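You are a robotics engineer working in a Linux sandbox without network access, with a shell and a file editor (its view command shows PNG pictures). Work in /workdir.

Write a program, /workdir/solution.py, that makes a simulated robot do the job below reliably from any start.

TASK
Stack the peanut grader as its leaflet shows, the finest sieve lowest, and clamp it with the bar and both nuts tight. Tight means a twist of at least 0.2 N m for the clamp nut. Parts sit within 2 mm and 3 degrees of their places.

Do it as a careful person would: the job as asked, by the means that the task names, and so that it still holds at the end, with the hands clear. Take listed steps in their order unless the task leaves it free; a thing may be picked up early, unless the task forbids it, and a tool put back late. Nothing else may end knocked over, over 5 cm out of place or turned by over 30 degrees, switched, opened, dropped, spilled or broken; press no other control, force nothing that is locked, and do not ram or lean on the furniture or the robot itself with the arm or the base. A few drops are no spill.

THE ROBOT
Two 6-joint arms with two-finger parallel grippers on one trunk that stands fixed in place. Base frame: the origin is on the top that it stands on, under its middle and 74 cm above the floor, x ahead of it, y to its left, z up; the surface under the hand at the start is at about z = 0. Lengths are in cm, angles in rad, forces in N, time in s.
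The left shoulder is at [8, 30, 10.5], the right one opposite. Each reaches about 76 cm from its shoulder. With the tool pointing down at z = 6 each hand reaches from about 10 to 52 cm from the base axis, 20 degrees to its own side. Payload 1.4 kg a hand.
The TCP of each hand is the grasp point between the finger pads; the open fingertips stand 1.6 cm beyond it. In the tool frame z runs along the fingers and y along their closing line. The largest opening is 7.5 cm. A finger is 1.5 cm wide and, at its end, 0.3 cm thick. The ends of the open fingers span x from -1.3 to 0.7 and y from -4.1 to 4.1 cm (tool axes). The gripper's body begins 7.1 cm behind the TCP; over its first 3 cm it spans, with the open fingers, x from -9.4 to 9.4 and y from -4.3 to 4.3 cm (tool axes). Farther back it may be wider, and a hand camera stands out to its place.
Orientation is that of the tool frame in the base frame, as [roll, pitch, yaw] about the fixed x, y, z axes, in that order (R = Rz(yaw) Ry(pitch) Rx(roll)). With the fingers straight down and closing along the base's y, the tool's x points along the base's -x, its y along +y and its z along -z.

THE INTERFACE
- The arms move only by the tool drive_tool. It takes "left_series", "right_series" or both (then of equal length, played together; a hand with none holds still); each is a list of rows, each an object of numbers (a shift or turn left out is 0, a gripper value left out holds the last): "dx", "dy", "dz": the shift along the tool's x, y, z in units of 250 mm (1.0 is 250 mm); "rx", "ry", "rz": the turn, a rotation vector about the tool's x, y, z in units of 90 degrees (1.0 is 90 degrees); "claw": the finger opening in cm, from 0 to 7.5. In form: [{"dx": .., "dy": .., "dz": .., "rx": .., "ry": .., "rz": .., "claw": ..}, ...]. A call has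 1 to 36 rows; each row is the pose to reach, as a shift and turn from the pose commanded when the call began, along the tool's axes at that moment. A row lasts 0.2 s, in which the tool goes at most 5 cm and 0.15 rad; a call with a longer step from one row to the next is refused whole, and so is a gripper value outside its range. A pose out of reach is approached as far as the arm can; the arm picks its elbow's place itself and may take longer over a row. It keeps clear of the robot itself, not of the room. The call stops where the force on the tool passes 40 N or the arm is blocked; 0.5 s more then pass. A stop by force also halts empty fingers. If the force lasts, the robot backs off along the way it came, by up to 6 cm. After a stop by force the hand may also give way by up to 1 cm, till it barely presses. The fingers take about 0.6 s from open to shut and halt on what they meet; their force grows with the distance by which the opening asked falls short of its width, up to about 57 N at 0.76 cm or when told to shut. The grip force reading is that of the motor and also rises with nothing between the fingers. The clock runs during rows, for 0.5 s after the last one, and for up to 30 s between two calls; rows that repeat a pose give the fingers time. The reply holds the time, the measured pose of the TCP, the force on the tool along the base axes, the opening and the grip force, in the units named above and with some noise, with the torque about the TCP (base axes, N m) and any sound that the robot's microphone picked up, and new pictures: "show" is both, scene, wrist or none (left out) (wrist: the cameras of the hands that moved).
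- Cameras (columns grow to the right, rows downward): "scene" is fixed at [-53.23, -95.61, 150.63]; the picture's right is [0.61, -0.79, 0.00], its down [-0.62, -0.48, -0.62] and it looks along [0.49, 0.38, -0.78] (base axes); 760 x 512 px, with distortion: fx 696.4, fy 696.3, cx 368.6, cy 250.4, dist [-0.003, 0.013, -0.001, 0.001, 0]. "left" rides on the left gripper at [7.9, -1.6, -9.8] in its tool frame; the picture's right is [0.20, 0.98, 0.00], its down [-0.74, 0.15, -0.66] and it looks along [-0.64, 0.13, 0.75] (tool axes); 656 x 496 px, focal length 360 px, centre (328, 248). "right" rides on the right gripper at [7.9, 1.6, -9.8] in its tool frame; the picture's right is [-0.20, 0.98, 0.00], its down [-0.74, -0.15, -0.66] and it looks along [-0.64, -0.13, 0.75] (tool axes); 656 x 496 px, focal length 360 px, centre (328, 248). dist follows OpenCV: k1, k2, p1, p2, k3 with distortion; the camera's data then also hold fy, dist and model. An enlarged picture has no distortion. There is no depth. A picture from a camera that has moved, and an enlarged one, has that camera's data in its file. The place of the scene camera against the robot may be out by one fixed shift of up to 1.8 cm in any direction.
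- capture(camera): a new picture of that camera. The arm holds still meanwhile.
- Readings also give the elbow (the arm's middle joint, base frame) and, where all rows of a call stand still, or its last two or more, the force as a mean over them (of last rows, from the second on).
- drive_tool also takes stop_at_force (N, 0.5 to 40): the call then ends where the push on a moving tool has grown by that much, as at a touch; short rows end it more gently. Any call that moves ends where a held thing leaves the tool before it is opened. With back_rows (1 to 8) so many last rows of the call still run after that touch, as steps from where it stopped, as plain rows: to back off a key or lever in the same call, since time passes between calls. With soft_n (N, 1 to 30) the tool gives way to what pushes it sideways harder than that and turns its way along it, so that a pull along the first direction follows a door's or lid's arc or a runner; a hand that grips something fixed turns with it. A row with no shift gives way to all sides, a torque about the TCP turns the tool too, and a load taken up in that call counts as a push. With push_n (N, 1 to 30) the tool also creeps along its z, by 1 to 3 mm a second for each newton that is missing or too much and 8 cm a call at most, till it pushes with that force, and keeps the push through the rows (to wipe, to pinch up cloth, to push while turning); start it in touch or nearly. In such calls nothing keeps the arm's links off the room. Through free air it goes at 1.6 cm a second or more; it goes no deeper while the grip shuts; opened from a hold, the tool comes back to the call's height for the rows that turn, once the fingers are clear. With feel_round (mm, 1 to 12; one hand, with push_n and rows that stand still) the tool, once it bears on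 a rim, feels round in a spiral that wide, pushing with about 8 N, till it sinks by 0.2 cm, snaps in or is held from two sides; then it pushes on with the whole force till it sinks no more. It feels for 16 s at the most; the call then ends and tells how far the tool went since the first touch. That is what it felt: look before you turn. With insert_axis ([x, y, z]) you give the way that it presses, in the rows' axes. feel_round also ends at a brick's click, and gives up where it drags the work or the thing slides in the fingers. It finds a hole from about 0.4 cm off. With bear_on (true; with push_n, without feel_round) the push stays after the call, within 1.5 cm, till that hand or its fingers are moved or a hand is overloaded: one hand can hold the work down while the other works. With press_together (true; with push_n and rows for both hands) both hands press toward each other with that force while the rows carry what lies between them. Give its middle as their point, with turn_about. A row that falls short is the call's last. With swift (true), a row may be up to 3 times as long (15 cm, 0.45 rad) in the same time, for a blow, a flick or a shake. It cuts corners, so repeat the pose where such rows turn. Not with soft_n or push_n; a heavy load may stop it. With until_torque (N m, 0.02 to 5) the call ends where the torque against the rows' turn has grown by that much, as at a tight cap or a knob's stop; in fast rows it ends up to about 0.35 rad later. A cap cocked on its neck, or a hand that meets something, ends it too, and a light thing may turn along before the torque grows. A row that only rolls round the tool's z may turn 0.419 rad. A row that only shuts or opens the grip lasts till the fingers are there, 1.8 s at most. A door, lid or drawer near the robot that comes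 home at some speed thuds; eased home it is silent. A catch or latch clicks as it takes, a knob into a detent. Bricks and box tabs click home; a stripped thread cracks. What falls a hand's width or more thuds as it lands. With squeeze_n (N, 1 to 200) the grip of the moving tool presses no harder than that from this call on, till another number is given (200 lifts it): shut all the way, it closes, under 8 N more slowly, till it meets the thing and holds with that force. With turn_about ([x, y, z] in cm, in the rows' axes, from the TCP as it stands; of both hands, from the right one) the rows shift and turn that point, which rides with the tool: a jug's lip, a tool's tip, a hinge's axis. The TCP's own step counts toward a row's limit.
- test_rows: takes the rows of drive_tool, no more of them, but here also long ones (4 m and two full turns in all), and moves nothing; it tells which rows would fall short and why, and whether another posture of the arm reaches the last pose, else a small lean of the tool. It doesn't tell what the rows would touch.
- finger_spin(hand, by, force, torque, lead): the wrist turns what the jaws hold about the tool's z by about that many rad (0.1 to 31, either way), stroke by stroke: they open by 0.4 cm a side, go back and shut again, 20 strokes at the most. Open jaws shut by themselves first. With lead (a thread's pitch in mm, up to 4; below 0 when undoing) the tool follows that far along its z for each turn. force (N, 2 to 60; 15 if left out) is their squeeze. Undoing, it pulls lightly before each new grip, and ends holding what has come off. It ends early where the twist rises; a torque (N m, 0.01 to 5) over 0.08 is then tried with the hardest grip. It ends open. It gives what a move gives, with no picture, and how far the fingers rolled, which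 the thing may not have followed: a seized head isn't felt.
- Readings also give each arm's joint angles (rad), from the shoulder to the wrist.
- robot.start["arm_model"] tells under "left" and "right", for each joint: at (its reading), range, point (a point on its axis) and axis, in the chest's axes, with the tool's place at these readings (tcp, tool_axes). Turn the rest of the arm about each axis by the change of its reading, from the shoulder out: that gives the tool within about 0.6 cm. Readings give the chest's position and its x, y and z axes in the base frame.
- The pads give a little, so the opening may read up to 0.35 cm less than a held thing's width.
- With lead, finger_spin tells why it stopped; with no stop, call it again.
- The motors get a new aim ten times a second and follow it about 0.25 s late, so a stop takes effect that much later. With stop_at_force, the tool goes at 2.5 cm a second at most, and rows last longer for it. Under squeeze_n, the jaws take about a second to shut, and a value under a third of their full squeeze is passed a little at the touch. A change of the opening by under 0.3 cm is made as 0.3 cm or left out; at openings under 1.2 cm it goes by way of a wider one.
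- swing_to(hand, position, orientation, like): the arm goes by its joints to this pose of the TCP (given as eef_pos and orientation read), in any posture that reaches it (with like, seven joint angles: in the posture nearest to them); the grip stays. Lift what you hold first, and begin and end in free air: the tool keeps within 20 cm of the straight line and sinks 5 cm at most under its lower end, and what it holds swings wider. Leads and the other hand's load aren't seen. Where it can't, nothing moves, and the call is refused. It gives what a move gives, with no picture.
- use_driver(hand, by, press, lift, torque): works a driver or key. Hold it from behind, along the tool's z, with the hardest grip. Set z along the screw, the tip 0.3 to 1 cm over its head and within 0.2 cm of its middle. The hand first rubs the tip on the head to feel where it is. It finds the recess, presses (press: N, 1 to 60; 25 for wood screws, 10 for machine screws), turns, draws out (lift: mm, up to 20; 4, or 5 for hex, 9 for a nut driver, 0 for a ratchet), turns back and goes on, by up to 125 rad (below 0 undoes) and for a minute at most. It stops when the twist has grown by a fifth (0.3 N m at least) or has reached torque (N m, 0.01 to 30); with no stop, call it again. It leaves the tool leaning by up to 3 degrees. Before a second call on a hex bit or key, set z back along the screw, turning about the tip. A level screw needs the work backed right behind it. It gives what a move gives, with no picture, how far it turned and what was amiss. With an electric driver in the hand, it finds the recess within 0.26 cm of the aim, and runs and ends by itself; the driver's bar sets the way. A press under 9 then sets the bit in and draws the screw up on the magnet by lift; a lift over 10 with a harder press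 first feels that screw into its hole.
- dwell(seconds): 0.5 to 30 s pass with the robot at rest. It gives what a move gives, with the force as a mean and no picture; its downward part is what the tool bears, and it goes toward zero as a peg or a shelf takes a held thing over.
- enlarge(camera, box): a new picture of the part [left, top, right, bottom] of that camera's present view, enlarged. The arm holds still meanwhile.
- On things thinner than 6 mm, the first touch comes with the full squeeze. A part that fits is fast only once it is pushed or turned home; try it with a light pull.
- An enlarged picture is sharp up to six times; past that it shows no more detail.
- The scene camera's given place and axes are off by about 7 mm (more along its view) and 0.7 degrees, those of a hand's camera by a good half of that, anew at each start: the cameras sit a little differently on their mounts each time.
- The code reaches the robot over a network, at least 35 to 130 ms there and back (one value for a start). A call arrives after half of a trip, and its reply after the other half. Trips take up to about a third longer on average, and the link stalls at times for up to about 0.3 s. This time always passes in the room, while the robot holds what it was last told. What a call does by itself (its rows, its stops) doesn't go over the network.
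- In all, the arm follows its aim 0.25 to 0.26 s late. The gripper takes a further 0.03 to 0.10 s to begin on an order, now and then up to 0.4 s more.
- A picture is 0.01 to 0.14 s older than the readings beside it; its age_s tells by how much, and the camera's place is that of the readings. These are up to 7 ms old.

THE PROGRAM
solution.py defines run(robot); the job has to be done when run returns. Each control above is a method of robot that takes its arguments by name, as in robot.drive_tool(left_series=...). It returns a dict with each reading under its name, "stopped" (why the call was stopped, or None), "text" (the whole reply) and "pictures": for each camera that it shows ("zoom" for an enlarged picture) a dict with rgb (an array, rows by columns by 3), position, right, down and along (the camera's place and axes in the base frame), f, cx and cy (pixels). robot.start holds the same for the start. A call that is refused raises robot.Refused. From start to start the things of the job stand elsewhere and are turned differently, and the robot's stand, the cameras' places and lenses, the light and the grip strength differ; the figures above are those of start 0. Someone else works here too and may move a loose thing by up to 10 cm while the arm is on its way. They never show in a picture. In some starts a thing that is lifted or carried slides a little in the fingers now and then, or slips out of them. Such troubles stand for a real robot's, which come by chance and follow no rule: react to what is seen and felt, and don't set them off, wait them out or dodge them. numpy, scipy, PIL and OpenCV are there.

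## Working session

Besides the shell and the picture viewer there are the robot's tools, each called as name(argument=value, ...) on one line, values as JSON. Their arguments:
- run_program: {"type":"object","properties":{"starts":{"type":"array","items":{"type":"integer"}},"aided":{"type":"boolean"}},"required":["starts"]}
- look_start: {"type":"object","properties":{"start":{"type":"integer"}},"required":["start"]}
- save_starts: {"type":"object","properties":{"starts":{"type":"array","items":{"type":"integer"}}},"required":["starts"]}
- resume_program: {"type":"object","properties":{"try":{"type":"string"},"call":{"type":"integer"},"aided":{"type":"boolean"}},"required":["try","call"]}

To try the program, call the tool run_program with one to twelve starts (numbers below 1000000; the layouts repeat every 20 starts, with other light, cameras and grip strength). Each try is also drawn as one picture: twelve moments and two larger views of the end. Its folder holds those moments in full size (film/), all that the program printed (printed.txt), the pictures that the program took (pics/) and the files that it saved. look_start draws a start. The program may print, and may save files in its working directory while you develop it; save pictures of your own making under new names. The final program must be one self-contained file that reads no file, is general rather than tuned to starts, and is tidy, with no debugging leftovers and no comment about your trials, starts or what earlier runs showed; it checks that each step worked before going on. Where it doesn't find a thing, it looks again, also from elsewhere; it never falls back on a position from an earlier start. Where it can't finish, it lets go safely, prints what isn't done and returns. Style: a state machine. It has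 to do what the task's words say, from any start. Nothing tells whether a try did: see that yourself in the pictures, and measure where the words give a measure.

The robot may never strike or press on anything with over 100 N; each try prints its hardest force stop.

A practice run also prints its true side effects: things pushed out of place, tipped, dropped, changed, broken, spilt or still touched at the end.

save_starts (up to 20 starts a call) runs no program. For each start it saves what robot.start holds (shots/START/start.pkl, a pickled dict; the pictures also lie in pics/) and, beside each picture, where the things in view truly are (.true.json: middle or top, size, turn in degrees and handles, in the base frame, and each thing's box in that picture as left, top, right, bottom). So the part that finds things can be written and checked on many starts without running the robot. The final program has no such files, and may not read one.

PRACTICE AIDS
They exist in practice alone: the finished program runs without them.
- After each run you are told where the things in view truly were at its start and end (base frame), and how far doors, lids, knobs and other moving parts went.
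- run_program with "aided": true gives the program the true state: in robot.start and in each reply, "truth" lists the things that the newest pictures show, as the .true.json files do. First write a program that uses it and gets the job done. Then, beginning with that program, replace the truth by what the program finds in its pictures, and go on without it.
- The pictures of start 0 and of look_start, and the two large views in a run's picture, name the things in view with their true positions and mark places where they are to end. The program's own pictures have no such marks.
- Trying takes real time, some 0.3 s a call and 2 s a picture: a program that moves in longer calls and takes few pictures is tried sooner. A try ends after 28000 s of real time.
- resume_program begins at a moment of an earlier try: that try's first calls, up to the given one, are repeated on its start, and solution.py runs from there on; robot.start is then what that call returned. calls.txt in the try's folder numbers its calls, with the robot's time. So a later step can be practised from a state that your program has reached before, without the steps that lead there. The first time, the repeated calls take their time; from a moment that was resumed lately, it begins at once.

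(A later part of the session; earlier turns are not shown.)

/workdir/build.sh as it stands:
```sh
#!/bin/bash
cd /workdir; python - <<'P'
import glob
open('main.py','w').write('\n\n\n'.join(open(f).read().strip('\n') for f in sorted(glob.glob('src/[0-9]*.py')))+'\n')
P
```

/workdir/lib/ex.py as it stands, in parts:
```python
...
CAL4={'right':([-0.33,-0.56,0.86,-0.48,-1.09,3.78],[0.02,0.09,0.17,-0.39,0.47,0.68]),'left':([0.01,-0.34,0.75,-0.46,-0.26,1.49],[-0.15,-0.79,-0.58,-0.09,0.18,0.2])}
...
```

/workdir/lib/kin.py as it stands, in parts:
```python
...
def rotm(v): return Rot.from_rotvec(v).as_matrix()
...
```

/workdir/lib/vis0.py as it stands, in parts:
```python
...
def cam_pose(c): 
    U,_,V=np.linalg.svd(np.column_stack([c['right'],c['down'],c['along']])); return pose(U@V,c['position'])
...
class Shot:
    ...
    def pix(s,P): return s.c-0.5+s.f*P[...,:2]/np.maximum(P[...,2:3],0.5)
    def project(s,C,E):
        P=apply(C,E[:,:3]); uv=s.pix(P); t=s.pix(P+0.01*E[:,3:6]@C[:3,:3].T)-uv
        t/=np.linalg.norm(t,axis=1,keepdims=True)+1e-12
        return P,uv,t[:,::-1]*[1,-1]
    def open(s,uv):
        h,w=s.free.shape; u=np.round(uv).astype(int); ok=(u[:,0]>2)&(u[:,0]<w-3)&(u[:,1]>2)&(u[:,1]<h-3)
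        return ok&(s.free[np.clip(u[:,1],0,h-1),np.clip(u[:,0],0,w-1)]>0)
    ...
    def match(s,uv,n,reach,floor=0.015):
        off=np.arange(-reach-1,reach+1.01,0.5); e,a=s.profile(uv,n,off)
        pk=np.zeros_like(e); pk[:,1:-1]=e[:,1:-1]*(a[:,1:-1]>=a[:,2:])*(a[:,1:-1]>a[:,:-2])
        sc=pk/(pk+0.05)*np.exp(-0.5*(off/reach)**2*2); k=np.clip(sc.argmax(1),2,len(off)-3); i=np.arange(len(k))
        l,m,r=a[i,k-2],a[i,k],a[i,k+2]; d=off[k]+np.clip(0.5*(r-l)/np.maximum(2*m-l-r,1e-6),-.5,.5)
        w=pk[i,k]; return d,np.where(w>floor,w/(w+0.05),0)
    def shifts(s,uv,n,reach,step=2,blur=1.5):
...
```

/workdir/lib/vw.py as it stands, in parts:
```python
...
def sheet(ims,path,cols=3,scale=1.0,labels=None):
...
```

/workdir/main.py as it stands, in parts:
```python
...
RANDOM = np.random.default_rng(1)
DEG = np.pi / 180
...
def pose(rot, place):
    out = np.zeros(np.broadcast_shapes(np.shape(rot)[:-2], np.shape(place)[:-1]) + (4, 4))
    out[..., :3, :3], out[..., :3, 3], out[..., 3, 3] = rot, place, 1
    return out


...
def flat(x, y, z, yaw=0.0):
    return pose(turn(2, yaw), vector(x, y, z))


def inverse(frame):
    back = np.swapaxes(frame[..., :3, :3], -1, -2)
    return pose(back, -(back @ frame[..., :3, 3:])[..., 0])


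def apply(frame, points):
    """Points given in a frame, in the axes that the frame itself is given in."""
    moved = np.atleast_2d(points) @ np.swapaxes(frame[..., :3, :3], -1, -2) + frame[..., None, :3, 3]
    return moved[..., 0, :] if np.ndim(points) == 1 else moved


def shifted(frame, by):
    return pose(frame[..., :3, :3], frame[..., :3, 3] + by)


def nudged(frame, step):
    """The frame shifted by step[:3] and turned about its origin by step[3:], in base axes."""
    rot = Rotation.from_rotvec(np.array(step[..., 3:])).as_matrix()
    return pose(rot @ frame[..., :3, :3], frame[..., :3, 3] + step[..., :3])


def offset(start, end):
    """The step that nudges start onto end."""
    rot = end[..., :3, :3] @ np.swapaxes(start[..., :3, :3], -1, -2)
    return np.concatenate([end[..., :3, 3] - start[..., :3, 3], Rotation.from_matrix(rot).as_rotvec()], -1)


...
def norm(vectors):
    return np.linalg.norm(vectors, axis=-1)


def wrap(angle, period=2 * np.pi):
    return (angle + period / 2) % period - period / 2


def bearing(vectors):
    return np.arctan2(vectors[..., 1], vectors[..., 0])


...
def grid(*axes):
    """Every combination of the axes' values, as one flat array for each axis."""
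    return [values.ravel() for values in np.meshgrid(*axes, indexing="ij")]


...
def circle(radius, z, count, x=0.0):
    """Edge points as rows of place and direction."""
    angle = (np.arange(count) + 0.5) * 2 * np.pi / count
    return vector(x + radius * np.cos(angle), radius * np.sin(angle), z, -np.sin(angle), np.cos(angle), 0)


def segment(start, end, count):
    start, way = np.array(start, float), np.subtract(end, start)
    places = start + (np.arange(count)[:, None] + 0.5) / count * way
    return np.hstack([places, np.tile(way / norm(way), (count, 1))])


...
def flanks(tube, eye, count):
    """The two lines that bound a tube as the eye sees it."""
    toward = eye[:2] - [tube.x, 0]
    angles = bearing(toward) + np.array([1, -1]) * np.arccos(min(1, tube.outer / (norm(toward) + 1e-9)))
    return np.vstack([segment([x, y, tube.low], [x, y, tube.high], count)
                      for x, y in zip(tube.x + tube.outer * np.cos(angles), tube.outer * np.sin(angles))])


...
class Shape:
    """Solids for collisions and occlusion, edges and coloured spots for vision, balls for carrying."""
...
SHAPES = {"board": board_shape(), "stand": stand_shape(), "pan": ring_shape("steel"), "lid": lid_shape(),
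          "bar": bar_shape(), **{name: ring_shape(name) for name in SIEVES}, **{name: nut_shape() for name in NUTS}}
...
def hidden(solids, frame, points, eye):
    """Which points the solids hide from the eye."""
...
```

View /workdir/view/a.png

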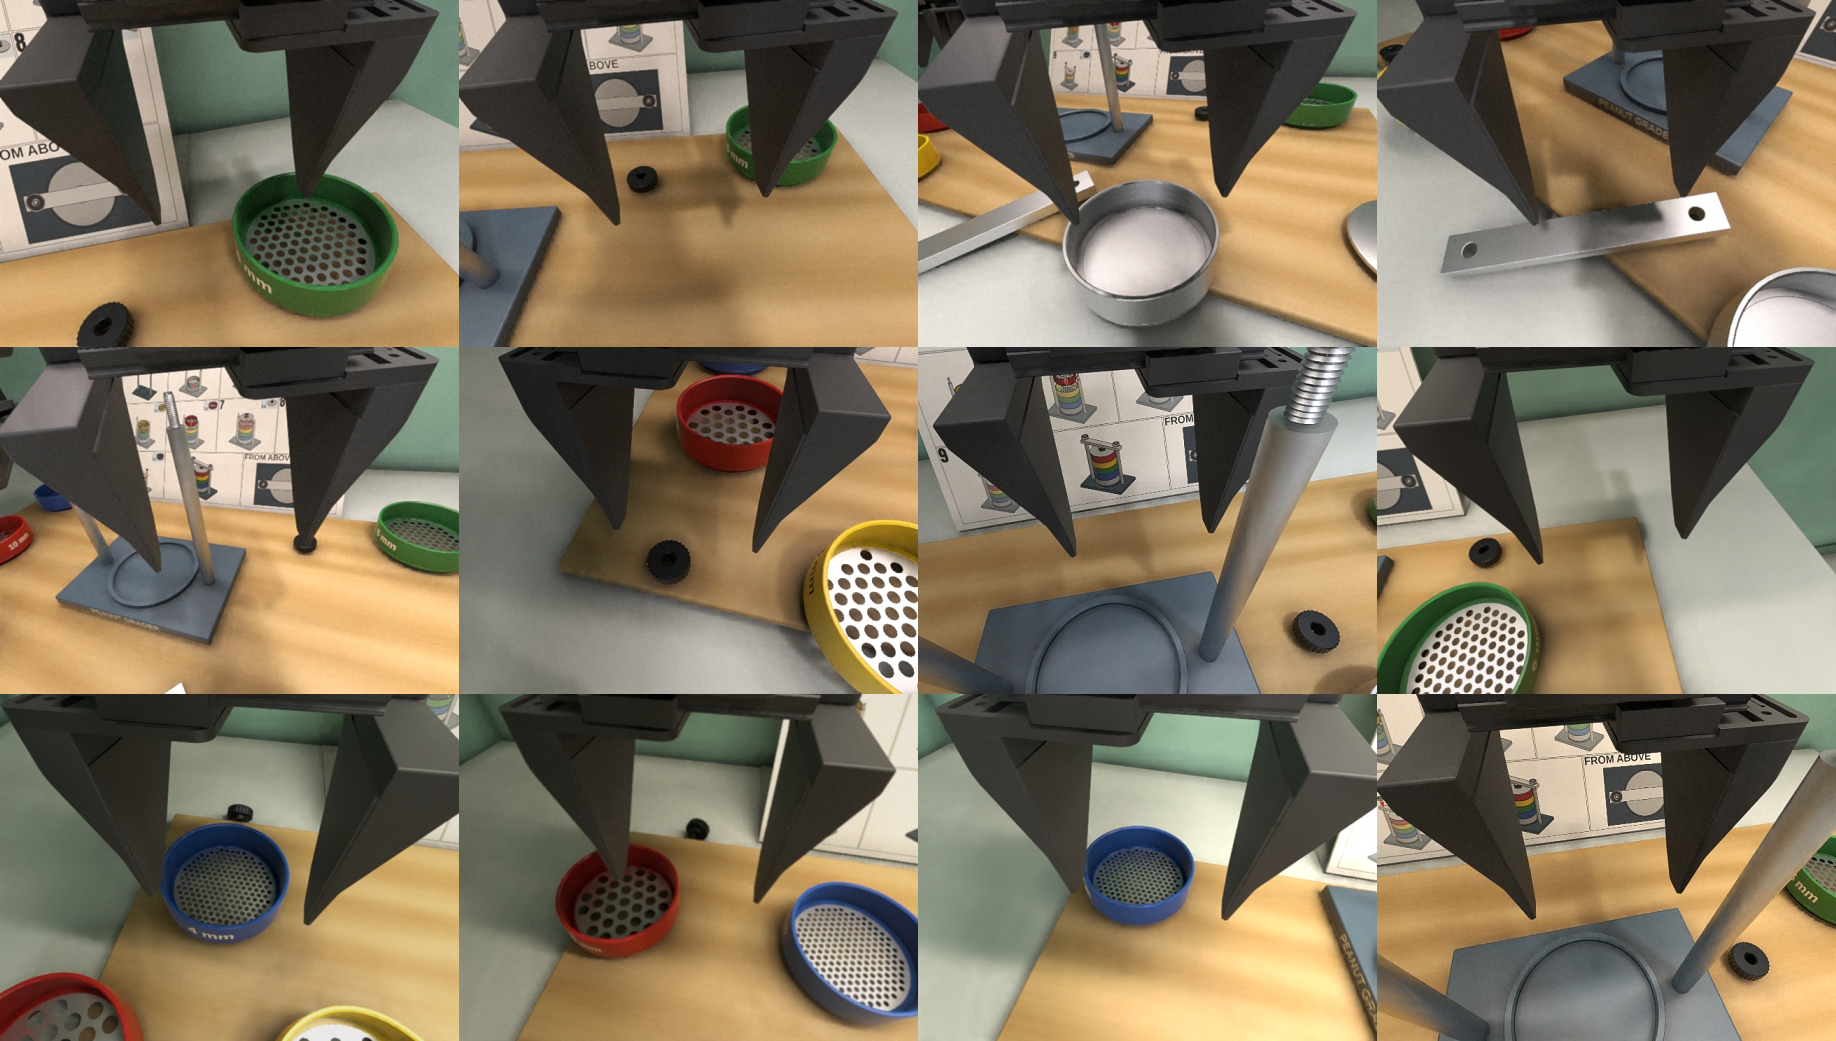

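```bash
cd /workdir/lib; cat > fing.py <<'E'
from ex import *; from vw import *
L=pickle.load(open('../runs/012_start4/log.pkl','rb')); ims=[]
for l in [L[0],L[2],L[4],L[6]]:
    h=l['hand']; M=inv(l['T'])@cam_pose(l['pic']); print(h,l['open'],M[:3,3],M[:3,2]); c=CAL4[h][1]; M=M@pose(rotm(np.radians(c[3:])),c[:3]); s=Shot(l['pic'])
    im=cv2.resize((255*(s.rgb/255.)**0.5).astype(np.uint8),None,fx=2,fy=2,interpolation=cv2.INTER_CUBIC); g=l['open']/2
    for sg in (1,-1):
        for a,b,col in (((.6,g,1.6),(.6,g,-4.5),(255,0,0)),((.6,g,1.6),(-.4,g,1.6),(255,0,0)),((-.4,g,1.6),(-6,g,-3.5),(255,0,0)),((.6,g+.3,1.6),(.6,g+.75,0),(0,255,0)),((.6,g+.75,0),(.6,g+1.5,-2),(0,255,0)),((.6,g+1.5,-2),(.6,g+2.7,-3.8),(0,255,0))):
            for p in segment(np.array(a)*[1,sg,1],np.array(b)*[1,sg,1],10)[:,:3]:
                u=s.pix(apply(inv(M),p))*2+.5; cv2.circle(im,tuple(np.round(u*16).astype(int)),20,col,-1,cv2.LINE_AA,4)
    ims.append(im[::-1,::-1][:700])
sheet(ims,'../view/a.png',2,0.75)
E
python fing.py
```

```text
right 7.5 [ 7.83  1.56 -9.74] [-0.64 -0.13  0.76]
right 2.7 [ 7.86  1.51 -9.72] [-0.64 -0.13  0.75]
left 7.5 [ 7.91 -1.62 -9.83] [-0.64  0.13  0.75]
left 2.7 [ 7.89 -1.64 -9.84] [-0.64  0.13  0.75]
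```

View /workdir/view/a.png

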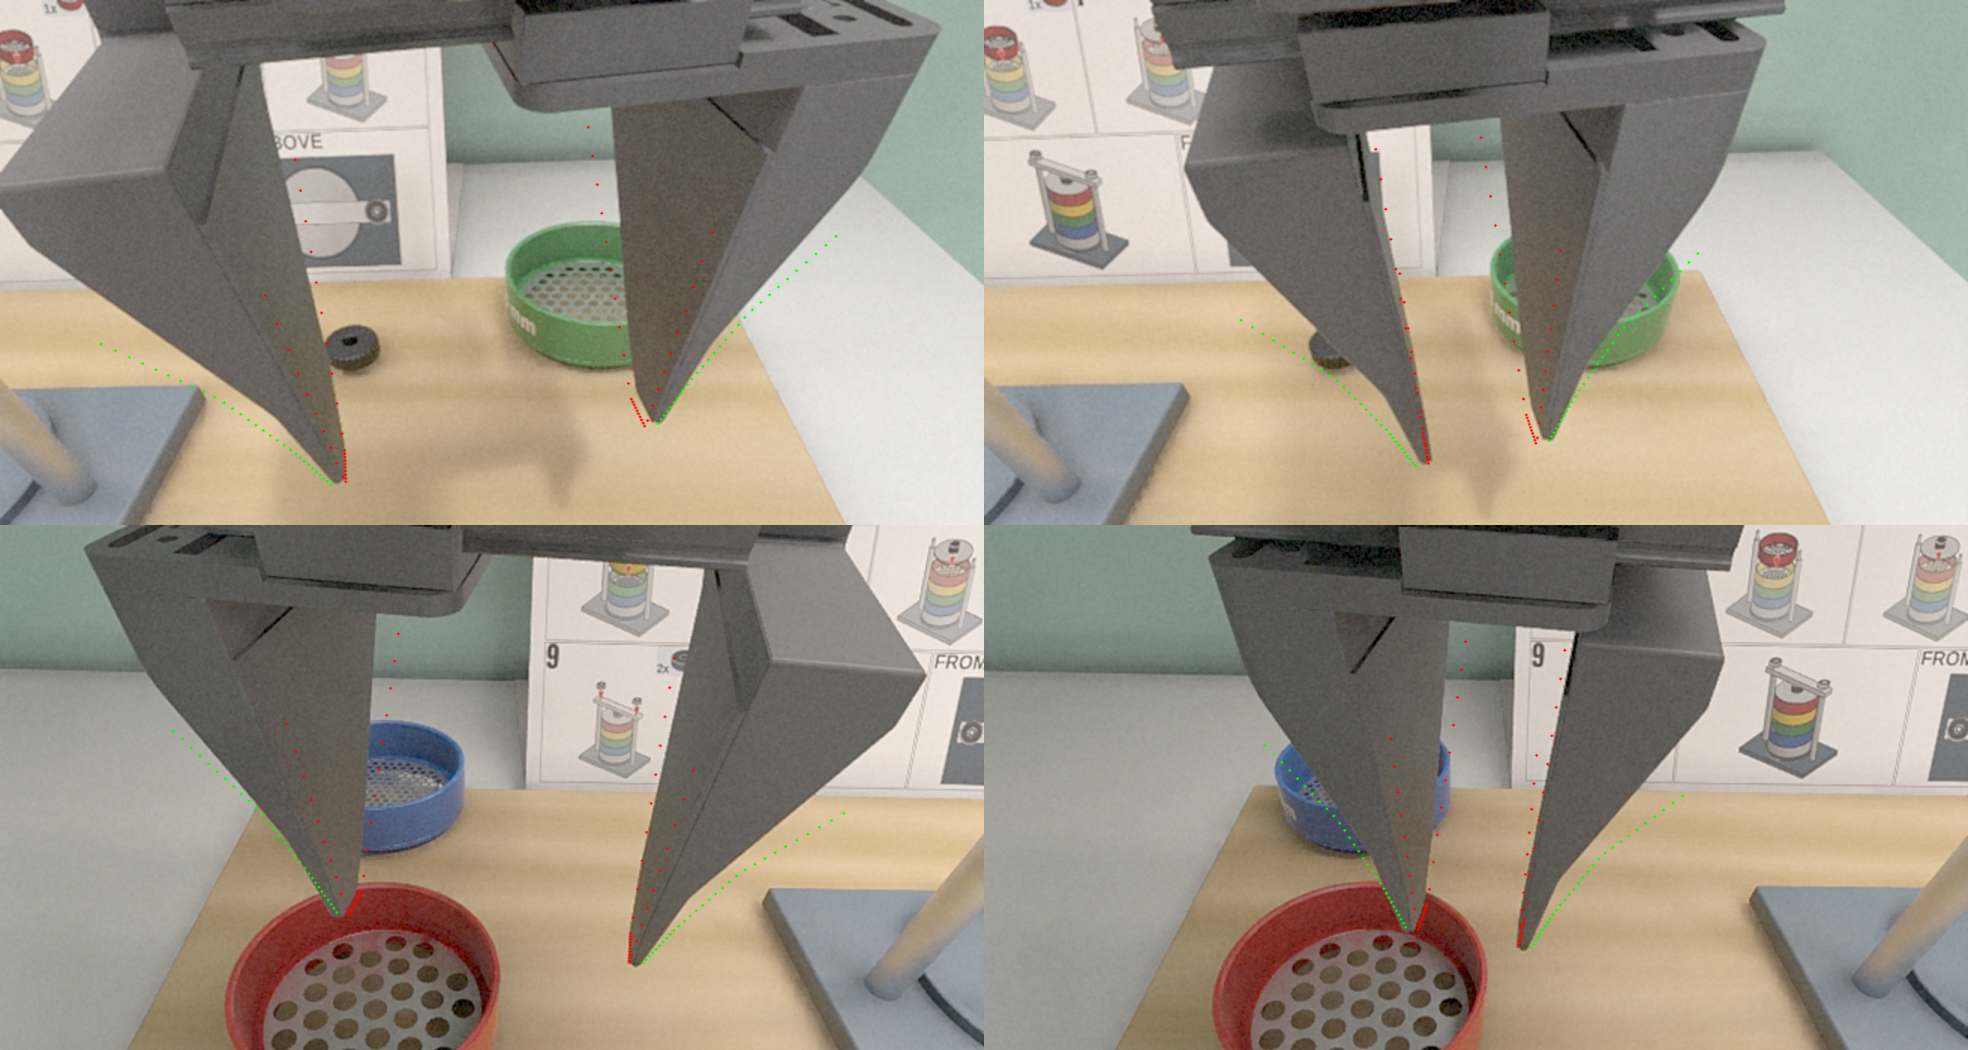

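```bash
cd /workdir/lib; cat > fing2.py <<'E'
from ex import *; from vw import *
from scipy.optimize import least_squares
L=pickle.load(open('../runs/012_start4/log.pkl','rb'))
def M_(l):
    c=CAL4[l['hand']][1]; sg=SIDE[l['hand']]; al=np.array([-0.6428,0.133*sg,0.7544]); ri=np.array([0.2026*sg,0.9793,0])
    return cam_pose(dict(right=ri,down=np.cross(al,ri),along=al,position=[7.86,-1.63*sg,-9.77]))@pose(rotm(np.radians(c[3:])),c[:3])
obs={'tip':[(0,1,340,483),(2,1,1428,463),(0,-1,655,422),(2,-1,1548,440),(4,1,340,916),(6,1,1410,931),(4,-1,635,965),(6,-1,1523,949)],
'kink':[(0,1,275,415),(2,1,1392,405),(4,-1,690,895),(6,-1,1558,876)],
'shoulder':[(0,1,32,245),(2,1,1208,220),(0,-1,868,175),(2,-1,1725,190),(4,1,158,686),(6,1,1254,682),(4,-1,895,727),(6,-1,1707,712)],
'corner':[(0,1,2,193),(2,1,1187,165),(4,-1,925,675),(6,-1,1724,657)],
'neartop':[(0,1,205,222),(2,1,1365,200),(0,-1,767,155),(2,-1,1602,168),(4,1,233,660),(6,1,1353,672),(4,-1,747,710),(6,-1,1567,695)],
'B':[(0,-1,635,385),(2,-1,1532,405),(4,1,357,882),(6,1,1423,897)]}
for k,o in obs.items():
    def res(x):
        R=[]
        for i,sg,u,v in o:
            l=L[i]; uv=np.array([656-(u%984)/1.5,496-(v%525)/1.5]); P=apply(inv(M_(l)),np.array([x[0],sg*(l['open']/2+x[1]),x[2]])); R+=list(np.array([328,248])+360.1*P[:2]/P[2]-uv)
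        return R
    r=least_squares(res,[0,0,0]); print(k,r.x,r.fun.round(0))
print([l['open'] for l in L])
E
python fing2.py
```

```text
tip [0.68 0.14 1.45] [-1. -1.  1. -1.  0. -2.  1. -2.  0.  1. -0.  2. -1.  2. -1.  1.]
kink [ 0.94  0.67 -1.54] [-2. -4.  2.  4. -1.  1.  1. -0.]
shoulder [ 0.07  2.87 -4.91] [-15. -12.  -1. -15.   4.  10.   2.   9.   8.  18.   6.   8.   2.  -4.  -7.  -4.]
corner [ 0.46  2.6  -6.17] [-3. -3. -2. -7. -2.  6. -4.  5.]
neartop [ 0.64  0.44 -5.5 ] [-1. -5. -1. -5.  1. -3. -2. -7. -2.  5. -0.  4. -1.  6. -3.  6.]
B [-0.63  0.16  1.56] [-0. -3. -1.  0. -1.  0. -0.  2.]
[7.5, 4.99, 2.7, 0.0, 7.5, 4.99, 2.7, 0.0]
```

```bash
cd /workdir/lib; cat > fing3.py <<'E'
from ex import *; from vw import *
from scipy.optimize import least_squares
def nominal(h):
    sg=SIDE[h]; al=np.array([-0.6428,0.133*sg,0.7544]); ri=np.array([0.2026*sg,0.9793,0])
    return cam_pose(dict(right=ri,down=np.cross(al,ri),along=al,position=[7.86,-1.63*sg,-9.77]))
D=[]
for j,run in enumerate(('012_start4','012_start5','012_start26')):
    for l in pickle.load(open(f'../runs/{run}/log.pkl','rb')):
        if l['open']>1: D.append((2*j+(l['hand']=='left'),l['hand'],l['open'],Shot(l['pic'])))
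V0=np.array([[.65,.05,1.5],[-.6,.12,1.55],[-5,.4,-3],[.65,.28,1.5],[.75,.7,-1.5],[.5,2.7,-5],[.64,.44,-5.5]])
LINES=[(0,1,3),(1,2,14),(3,4,10),(4,5,14),(0,6,10)]
m0=np.zeros((6,6)); 
for j,h in enumerate(('right','left')): m0[j]=np.r_[CAL4[h][1][:3],np.radians(CAL4[h][1][3:])]
def pts(V,op): return np.vstack([segment(V[a]*[1,s,1]+[0,s*op/2,0],V[b]*[1,s,1]+[0,s*op/2,0],n) for s in(1,-1) for a,b,n in LINES])
def mount(h,x): return nominal(h)@pose(rotm(x[3:]),x[:3])
V=V0.copy(); m=m0.copy()
for j in range(2,6):
    best=[]
    i,h,op,s=[d for d in D if d[0]==j][0]
    for dz in (-.6,-.3,0,.3,.6):
        x=np.array([0,0,dz,0,0,0.]); P,uv,n=s.project(inv(mount(h,x)),pts(V,op)); ok=s.open(uv); sc,sh=s.shifts(uv[ok],n[ok],40,1); x[:2]=-sh*12/360; best.append((sc,x))
    m[j]=max(best,key=lambda a:a[0])[1]
for reach in (12,8,8,5,4,3,2,2):
    O=[]
    for j,h,op,s in D:
        P,uv,n=s.project(inv(mount(h,m[j])),pts(V,op)); d,w=s.match(uv,n,reach); O.append((n,(uv*n).sum(1)+d,np.sqrt(w*s.open(uv))))
    def res(x):
        V=x[:21].reshape(7,3); m=x[21:].reshape(6,6)
        R=[w*((s.pix(apply(inv(mount(h,m[j])),pts(V,op)[:,:3]))*n).sum(1)-t)*.5 for (j,h,op,s),(n,t,w) in zip(D,O)]
        sg=np.array([[.08]*3+[.003]*3]*2+[[.4]*3+[.008]*3]*4)
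        return np.concatenate(R+[(V-V0).ravel()/.4,((m-m0)/sg).ravel()])
    x=least_squares(res,np.r_[V.ravel(),m.ravel()],loss='soft_l1',x_scale='jac').x; V=x[:21].reshape(7,3); m=x[21:].reshape(6,6)
print(V); print(np.c_[m[:,:3],np.degrees(m[:,3:])]); print(np.c_[m0[:2,:3],np.degrees(m0[:2,3:])]); print(np.std(res(x))*2)
ims=[]
for j,h,op,s in [D[i] for i in (0,5,6,11,14,15)]:
    im=(255*(s.rgb/255.)**0.5).astype(np.uint8); P,uv,n=s.project(inv(mount(h,m[j])),pts(V,op))
    for u in uv: cv2.circle(im,tuple(np.round(u*16).astype(int)),16,(255,0,0),-1,cv2.LINE_AA,4)
    ims.append(im[::-1,::-1][:350])
sheet(ims,'../view/a.png',3,0.9)
E
python fing3.py
```

```text
[[ 0.68 -0.04  1.31]
 [-0.58 -0.03  1.22]
 [-4.66  0.2  -3.31]
 [ 0.71  0.26  1.5 ]
 [ 0.73  0.76 -1.3 ]
 [ 0.69  2.39 -5.11]
 [ 0.73  0.34 -5.51]]
[[ 0.    0.03  0.31 -0.29  0.55  0.69]
 [-0.18 -0.71 -0.62 -0.12  0.07  0.11]
 [-0.02 -0.21 -0.18  0.25  0.34  0.02]
 [-0.29 -0.04  0.08 -0.34  0.3   0.1 ]
 [ 0.13  0.17  0.12 -0.11  0.45 -0.15]
 [ 0.21 -0.14 -0.16 -0.01  0.16  0.17]]
[[ 0.02  0.09  0.17 -0.39  0.47  0.68]
 [-0.15 -0.79 -0.58 -0.09  0.18  0.2 ]]
0.41226310156652923
```

View /workdir/view/a.png

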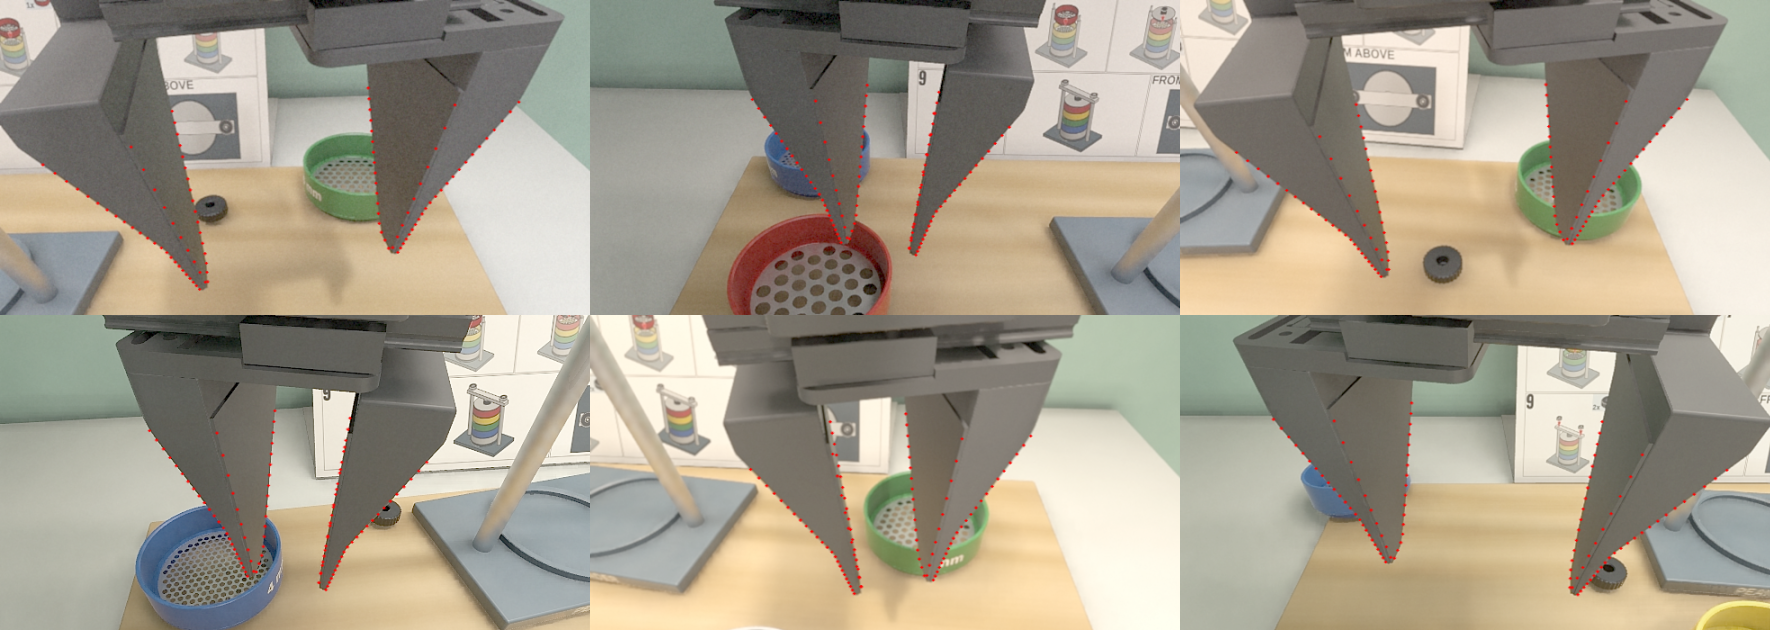

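```bash
cd /workdir/src; cat > 50_vision.py <<'E'
# ---------------------------------------------------------------------------------------------------
# Vision: shapes are laid over pictures, scored by their edges and colours, and fitted

DIRECTIONS = 8
COLOURS = ("red", "yellow", "green", "blue", "slate", "steel", "black", "wood")


def ramp(value, zero, one):
    return np.clip((value - zero) / (one - zero), 0, 1)


def colour_maps(rgb):
    """How well each pixel matches each of COLOURS, from 0 to 1."""
    hue, saturation, value = cv2.split(cv2.cvtColor(cv2.GaussianBlur(rgb.astype(np.float32) / 255, (0, 0), 1.0),
                                                    cv2.COLOR_RGB2HSV))

    def near(middle, width):
        return ramp(np.abs(wrap(hue - middle, 360)), width + 8, width)

    lit = ramp(value, 0.06, 0.12)
    yellow = near(50, 11) * ramp(saturation + 0.02 * (hue - 42), 0.72, 0.86) * lit
    surround = cv2.resize(cv2.blur(cv2.dilate(value[::4, ::4], np.ones((15, 15))), (9, 9)), value.shape[::-1])
    dark = ramp(value / np.maximum(surround, 0.35), 0.42, 0.28)
    return [near(0, 11) * ramp(saturation, 0.45, 0.6) * lit, yellow,
            near(118, 26) * ramp(saturation, 0.33, 0.47) * lit, near(218, 16) * ramp(saturation, 0.42, 0.56) * lit,
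            near(200, 40) * ramp(saturation, 0.02, 0.1) * ramp(saturation, 0.6, 0.5) * ramp(value, 0.8, 0.65) * lit,
            ramp(saturation, 0.36, 0.22) * (1 - dark), dark * ramp(saturation * value, 0.14, 0.07),
            near(35, 12) * ramp(saturation, 0.22, 0.34) * (1 - yellow) * lit]


def camera_pose(picture):
    left, _, right = np.linalg.svd(np.column_stack([picture["right"], picture["down"], picture["along"]]))
    return pose(left @ right, picture["position"])


class Shot:
    """A picture with its camera's pose; parts that the robot covers can be blanked."""

    def __init__(self, picture, camera):
        self.rgb, self.focal, self.camera = picture["rgb"], picture["f"], camera
        self.centre = np.array([picture["cx"], picture["cy"]]) - 0.5
        smooth = cv2.GaussianBlur(np.log(self.rgb.astype(np.float32) + 20), (0, 0), 0.9)
        self.gradient = [cv2.Scharr(smooth, -1, dx, 1 - dx) / 32 for dx in (1, 0)]
        self.free = np.pad(np.ones(np.subtract(self.rgb.shape[:2], 6), np.uint8), 3)
        self.pyramid = []

    def pixels(self, points):
        local = apply(inverse(self.camera), points)
        return self.centre + self.focal * local[..., :2] / np.maximum(local[..., 2:], 0.5)

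    def depth(self, points):
        return (points - self.camera[:3, 3]) @ self.camera[:3, 2]

    def shows(self, points):
        column, row = np.clip(np.round(self.pixels(points)), 0, np.subtract(self.free.shape[::-1], 1)).astype(int).T
        return (self.free[row, column] > 0) & (self.depth(points) > 2)

    def blank_hull(self, points, border):
        hull = cv2.convexHull(self.pixels(points).astype(np.int32))
        cv2.fillConvexPoly(self.free, hull, 0)
        cv2.polylines(self.free, [hull], True, 0, 2 * border)

    def blank_balls(self, balls):
        for ball, pixel, depth in zip(balls, self.pixels(balls[:, :3]), self.depth(balls[:, :3])):
            if depth > 2 * ball[3]:
                cv2.circle(self.free, pixel.astype(int).tolist(), int(self.focal * ball[3] / depth), 0, -1)

    def maps(self, level):
        """Evidence for each edge direction and colour, at the picture's size halved level times."""
        if not self.pyramid:
            edges = [edge_strength(*self.gradient, np.cos(angle), np.sin(angle))[0]
                     for angle in np.arange(DIRECTIONS) * np.pi / DIRECTIONS]
            edges = [(edge / (edge + 0.04) * self.free).astype(np.float32) for edge in edges]
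            colours, free = colour_maps(self.rgb), self.free.astype(np.float32)
            for _ in range(6):
                edges = [cv2.dilate(edge, np.ones((3, 3))) for edge in edges]
                soft = np.array([cv2.GaussianBlur(edge, (0, 0), 1.0) for edge in edges])
                layers = np.concatenate([soft - 0.5 * soft.mean(0) - 0.15, np.array(colours) - 0.5]) * free
                self.pyramid.append(np.pad((100 * layers).astype(np.int8), ((0, 0), (1, 1), (1, 1))))
                edges = [edge[::2, ::2] for edge in edges]
                colours, free = [cv2.pyrDown(colour.astype(np.float32)) for colour in colours], cv2.pyrDown(free)
        return self.pyramid[min(level, 5)], 2 ** min(level, 5)

    def nearest_edges(self, pixels, normals, reach):
        """For each pixel, how far along its normal an edge lies, and how clear that edge is."""
        shifts = np.arange(-reach - 1, reach + 1.01, 0.5)
        where = (pixels[:, None] + normals[:, None] * shifts[:, None]).astype(np.float32)
        gradient = [cv2.remap(part, where, None, cv2.INTER_LINEAR) for part in self.gradient]
        strength, across = edge_strength(*gradient, normals[:, None, :1], normals[:, None, 1:])
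        peaks = np.zeros_like(strength)
        peaks[:, 2:-2] = strength[:, 2:-2] * (across[:, 2:-2] >= across[:, 3:-1]) * (across[:, 2:-2] > across[:, 1:-3])
        clear = peaks / (peaks + 0.03) * (peaks > 0.008)
        rows, best = np.arange(len(pixels)), np.maximum((clear * np.exp(-(shifts / reach) ** 2)).argmax(1), 2)
        before, peak, after = (across[rows, best + step] for step in (-2, 0, 2))
        fine = np.clip(0.5 * (after - before) / np.maximum(2 * peak - before - after, 1e-6), -0.5, 0.5)
        return shifts[best] + fine, clear[rows, best]


def edge_strength(dx, dy, cos, sin):
    across, along = (np.sqrt(np.einsum("...i,...i", part, part)) for part in (dx * cos + dy * sin, dx * sin - dy * cos))
    return np.maximum(across - 1.3 * along, 0), across


class Overlay:
    """What a shot would show of some things in a scene, moved as one about a pivot."""

    def __init__(self, shot, scene, names, pivot, shapes=SHAPES):
        self.shot, self.pivot = shot, pose(np.eye(3), pivot)
        eye = shot.camera[:3, 3]
        rows, layers, weights = [], [], []
        for name in names:
            shape, frame = shapes[name], scene[name]
            lines = shape.edges + [flanks(tube, apply(inverse(frame), eye), count) for tube, count in shape.outlines]
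            for label, part in [(None, np.vstack(lines))] + list(shape.spots.items()):
                rows.append(np.hstack([apply(frame, part[:, :3]), part[:, 3:] @ frame[:3, :3].T]))
                layer = -1 if label is None else DIRECTIONS + COLOURS.index(label.split()[-1])
                weight = 2.5 if label is None else -0.5 if label.startswith("not") else 1.0
                layers.append(np.full(len(part), layer))
                weights.append(np.full(len(part), weight))
        rows, layers, weights = np.vstack(rows), np.concatenate(layers), np.concatenate(weights)
        own = np.ones(len(rows), bool)
        for name in names:
            own &= ~hidden(shapes[name].solids, scene[name], rows[:, :3], eye)
        for layer, weight in set(zip(layers, weights)):
            group = (layers == layer) & (weights == weight)
            weights[group] /= max(1, (group & own).sum())
        self.edge_count = (own & (layers < 0)).sum()
        for name in set(scene) - set(names) - {"board"}:
            own &= ~hidden(shapes[name].solids, scene[name], rows[:, :3], eye)
        own &= shot.depth(rows[:, :3]) > 2
        self.points, self.tangents = rows[own, :3] - pivot, rows[own, 3:]
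        self.layers, self.weights = layers[own], weights[own]
        self.is_edge = self.layers < 0
        normals = self.project(np.zeros(6))[2]
        self.layers[self.is_edge] = np.round(bearing(normals) * DIRECTIONS / np.pi) % DIRECTIONS

    def project(self, step):
        """The edge points' places, pixels and normals, and how their pixels move along these with the step."""
        frame, shot = nudged(self.pivot, step), self.shot
        points = apply(frame, self.points[self.is_edge])
        pixels = shot.pixels(points)
        normals = (shot.pixels(points + 0.01 * self.tangents[self.is_edge] @ frame[:3, :3].T) - pixels)[:, ::-1] * [1, -1]
        normals /= norm(normals)[:, None] + 1e-12
        rates = np.column_stack([normals * shot.focal, -((pixels - shot.centre) * normals).sum(1)])
        rates = rates @ shot.camera[:3, :3].T / np.maximum(shot.depth(points), 2)[:, None]
        return points, pixels, normals, np.hstack([rates, np.cross(points - frame[:3, 3], rates)])

    def evidence(self, steps, tolerance):
        """How much the picture speaks for each of the steps, allowing for so many pixels."""
        maps, scale = self.shot.maps(int(max(0, round(np.log2(tolerance / 2)))))
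        lens = np.column_stack([np.eye(3)[:, :2] * self.shot.focal / scale, [*(self.shot.centre / scale + 1.5), 1]])
        matrices = (lens @ (inverse(self.shot.camera) @ nudged(self.pivot, steps))[:, :3]).astype(np.float32)
        homogeneous = np.vstack([self.points.T, np.ones(len(self.points))]).astype(np.float32)
        u, v, w = (matrices[:, row] @ homogeneous for row in range(3))
        w = np.maximum(w, 0.5)
        _, height, width = maps.shape
        cells = np.clip(v / w, 0, height - 1).astype(np.int32) * width + np.clip(u / w, 0, width - 1).astype(np.int32)
        return maps.ravel()[cells + (self.layers * height * width).astype(np.int32)] @ (self.weights / 100).astype(np.float32)

    def polish(self, step, prior, reaches=(4, 3, 2, 2)):
        """Fit the edges from a nearby step; prior is the inverse covariance of steps about zero."""
        information, matched = prior, np.zeros(0)
        for reach in reaches:
            points, pixels, normals, rates = self.project(step)
            shown = self.shot.shows(points)
            if shown.sum() < 8:
                return Fit(step, np.linalg.inv(prior), -1.0, 0.0, 0.0)
            noise = np.hypot(0.6, 0.025 * self.shot.focal / self.shot.depth(points[shown]))
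            gaps, clear = self.shot.nearest_edges(pixels[shown], normals[shown], max(reach, round(np.median(noise))))
            rates, change = rates[shown], np.zeros(6)
            for _ in range(3):
                misfit = (gaps - rates @ change) / noise
                weights = clear / noise ** 2 / (1 + (2 * misfit / reach) ** 2) * min(1, 40 / len(gaps))
                information = prior + rates.T @ (rates * weights[:, None])
                change = np.linalg.solve(information, rates.T @ (weights * gaps) - prior @ step)
            step = offset(self.pivot, nudged(nudged(self.pivot, step), change))
            matched = np.minimum(1, 2 * clear) * (np.abs(misfit) < 1.5)
        seen = len(matched) / self.edge_count
        return Fit(step, np.linalg.inv(information), self.evidence(step[None], 2 * np.median(noise))[0], matched.mean(), seen)


@dataclass
class Fit:
    """A step of a shape, its covariance, the evidence for it, and the shares of edges matched and in view."""
    step: np.ndarray
    covariance: np.ndarray
    evidence: float
    matched: float
    seen: float
    frame: np.ndarray = None


def spread(shift, lift, tilt, yaw):
    return np.diag(np.square([shift, shift, lift, tilt * DEG, tilt * DEG, yaw * DEG]))


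def locate(shot, scene, names, covariance, frame=None, shapes=SHAPES):
    """Find things near their places in the scene; covariance is that of the frame that they move with."""
    frame = scene[names[0]] if frame is None else frame
    overlay = Overlay(shot, scene, names, frame[:3, 3], shapes)
    prior = np.linalg.inv(covariance)
    points, _, _, rates = overlay.project(np.zeros(6))
    inside = norm(shot.pixels(points) - shot.centre) < 1.3 * norm(shot.centre)
    if inside.sum() < 8:
        return Fit(np.zeros(6), covariance, -1.0, 0.0, 0.0, frame)
    metric = rates[inside].T @ rates[inside] / inside.sum()
    tolerance = 2.0
    while np.linalg.det(np.eye(6) + covariance @ metric / tolerance ** 2) > 60 ** 2:
        tolerance *= 2
    steps = 1.2 * RANDOM.normal(size=(2500, 6)) @ np.linalg.cholesky(covariance).T
    while tolerance >= 2:
        jitter = np.linalg.cholesky(np.linalg.inv(2 * prior + 2 * metric / tolerance ** 2)).T
        for scale in (1.0, 0.6):
            scores = overlay.evidence(steps, tolerance) - 0.004 * ((steps @ prior) * steps).sum(1)
            best = steps[np.argsort(-scores)[:60 if tolerance > 2 else 20]]
            steps = np.vstack([best, best[RANDOM.integers(len(best), size=700)] + scale * RANDOM.normal(size=(700, 6)) @ jitter])
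        tolerance /= 2
    fit = max((overlay.polish(step, prior) for step in best[::4]),
              key=lambda each: each.evidence + each.matched * each.seen - 0.004 * each.step @ prior @ each.step)
    found = nudged(frame, fit.step)
    moved = scene | {name: found @ inverse(frame) @ scene[name] for name in names}
    last = Overlay(shot, moved, names, found[:3, 3], shapes)
    last.points = apply(pose(frame[:3, :3] @ found[:3, :3].T, np.zeros(3)), last.points)
    last.tangents, last.pivot = last.tangents @ found[:3, :3] @ frame[:3, :3].T, overlay.pivot
    fit = last.polish(fit.step, prior, (3, 2, 2))
    fit.frame = nudged(frame, fit.step)
    return fit


def scan(shot, scene, name, middle, half, z, count=4):
    """The likeliest poses of a thing lying flat at height z within a rectangle, best first."""
    shape = SHAPES[name]
    pace = min(1.0, 0.3 * shape.radius) * (2 if name == "board" else 1)
    yaws = [0.0] if shape.round else np.arange(-90, 90, 7.5) * DEG
    yaws = np.arange(80, 101, 2.5) * DEG if name == "board" else yaws
    cell = 14.0
    across = np.arange(pace / 2 - cell / 2, cell / 2, pace)
    steps = np.zeros((len(across) ** 2, 6))
    steps[:, :2] = np.column_stack(grid(across, across))
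    others = {other: frame for other, frame in scene.items() if other != name}
    hits = []
    counts = np.ceil(2 * np.asarray(half) / cell)
    for x, y in zip(*grid(*(centre + cell * (np.arange(n) - (n - 1) / 2) for centre, n in zip(middle, counts)))):
        place = np.array([x, y, z])
        if name != "board" and not shot.shows(place + steps[::7, :3]).any():
            continue
        tolerance = max(2.0, 0.8 * pace * shot.focal / max(shot.depth(place), 12))
        for yaw in yaws:
            frame = flat(x, y, z, yaw)
            scores = Overlay(shot, {name: frame}, [name], place).evidence(steps, tolerance)
            for other, at in others.items():
                if other != "board" and SHAPES[other].round and shape.round and at[2, 3] < 3:
                    scores[norm(place[:2] + steps[:, :2] - at[:2, 3]) < 0.6 * (SHAPES[other].radius + shape.radius)] = -9
            hits += [(scores[index], shifted(frame, steps[index, :3])) for index in np.argsort(-scores)[:3]]
    poses = []
    for _, frame in sorted(hits, key=lambda hit: -hit[0]):
        if len(poses) < count and all(norm(offset(frame, kept) * [1, 1, 0, 0, 0, 7]) > 2.5 for kept in poses):
            poses.append(frame)
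    return poses


def finger_shape(opening):
    """The outline of the two fingers, in the tool's frame."""
    corners = np.array([[0.68, -0.04, 1.31], [-0.58, -0.03, 1.22], [-4.66, 0.2, -3.31], [0.71, 0.26, 1.5],
                        [0.73, 0.76, -1.3], [0.69, 2.39, -5.11], [0.73, 0.34, -5.51]]) + [0, opening / 2, 0]
    lines = ((0, 1, 5), (1, 2, 20), (3, 4, 16), (4, 5, 20), (0, 6, 10))
    return Shape([], [segment(corners[a] * [1, side, 1], corners[b] * [1, side, 1], count)
                      for side in (1, -1) for a, b, count in lines], [], {})


def gripper_hulls(opening):
    """Convex pieces that cover the gripper as its own camera sees it, in the tool's frame."""
    levels = ((1.6, -0.6, 0.3), (-1.3, -2.9, 0.78), (-5.4, -6.5, 2.65), (-6.5, -7.5, 2.75))
    hulls = [[(x, side * (opening / 2 + y), z) for z, far, thick in pair for x in (0.73, far) for y in (0, thick)]
             for side in (1, -1) for pair in zip(levels, levels[1:])]
    half = max(4.3, opening / 2 + 2.7)
    return [np.array(hull) for hull in hulls + [list(zip(*grid([0.75, -9.4], [-half, half], [-5.6, -7.5])))]]
E
cd ..; ./build.sh; cat > lib/dv.py <<'E'
from feas import *; from vw import sheet; import pickle,main
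np.set_printoptions(precision=2,suppress=True,linewidth=200)
def bright(rgb): return (255*(rgb/255.)**0.7).astype(np.uint8)
def draw(shot,scene,names,im=None,col=(255,0,255),shapes=SHAPES,r=14):
    im=bright(shot.rgb) if im is None else im
    o=Overlay(shot,scene,list(names),np.zeros(3),shapes); P,uv,_,_=o.project(np.zeros(6))
    for u in uv[shot.shows(P)]: cv2.circle(im,tuple(np.round(u*16).astype(int)),r,col,-1,cv2.LINE_AA,4)
    return im
def classes(rgb):
    pal=np.array([[255,0,0],[255,255,0],[0,200,0],[0,0,255],[0,190,220],[255,255,255],[255,0,255],[150,100,40]]); M=np.array(colour_maps(rgb))*np.array([1,1,1,1,1,.9,.95,1])[:,None,None]
    return (pal[M.argmax(0)]*M.max(0)[...,None]).astype(np.uint8)
def start(k): return pickle.load(open(f'/workdir/shots/{k}/start.pkl','rb'))
E
cd lib; python - <<'E'
from dv import *
ims=[classes(start(k)['pictures'][h]['rgb'][::-1,::-1]) for k,h in ((0,'right'),(7,'right'),(9,'left'),(13,'left'),(12,'left'),(18,'right'),(5,'left'),(11,'right'))]+[classes(start(k)['pictures']['scene']['rgb'])[:496,50:706] for k in (4,7,9,10,11,12,16,18)]
sheet(ims,'../view/a.png',4,0.65)
E
```

```text
(no output)
```

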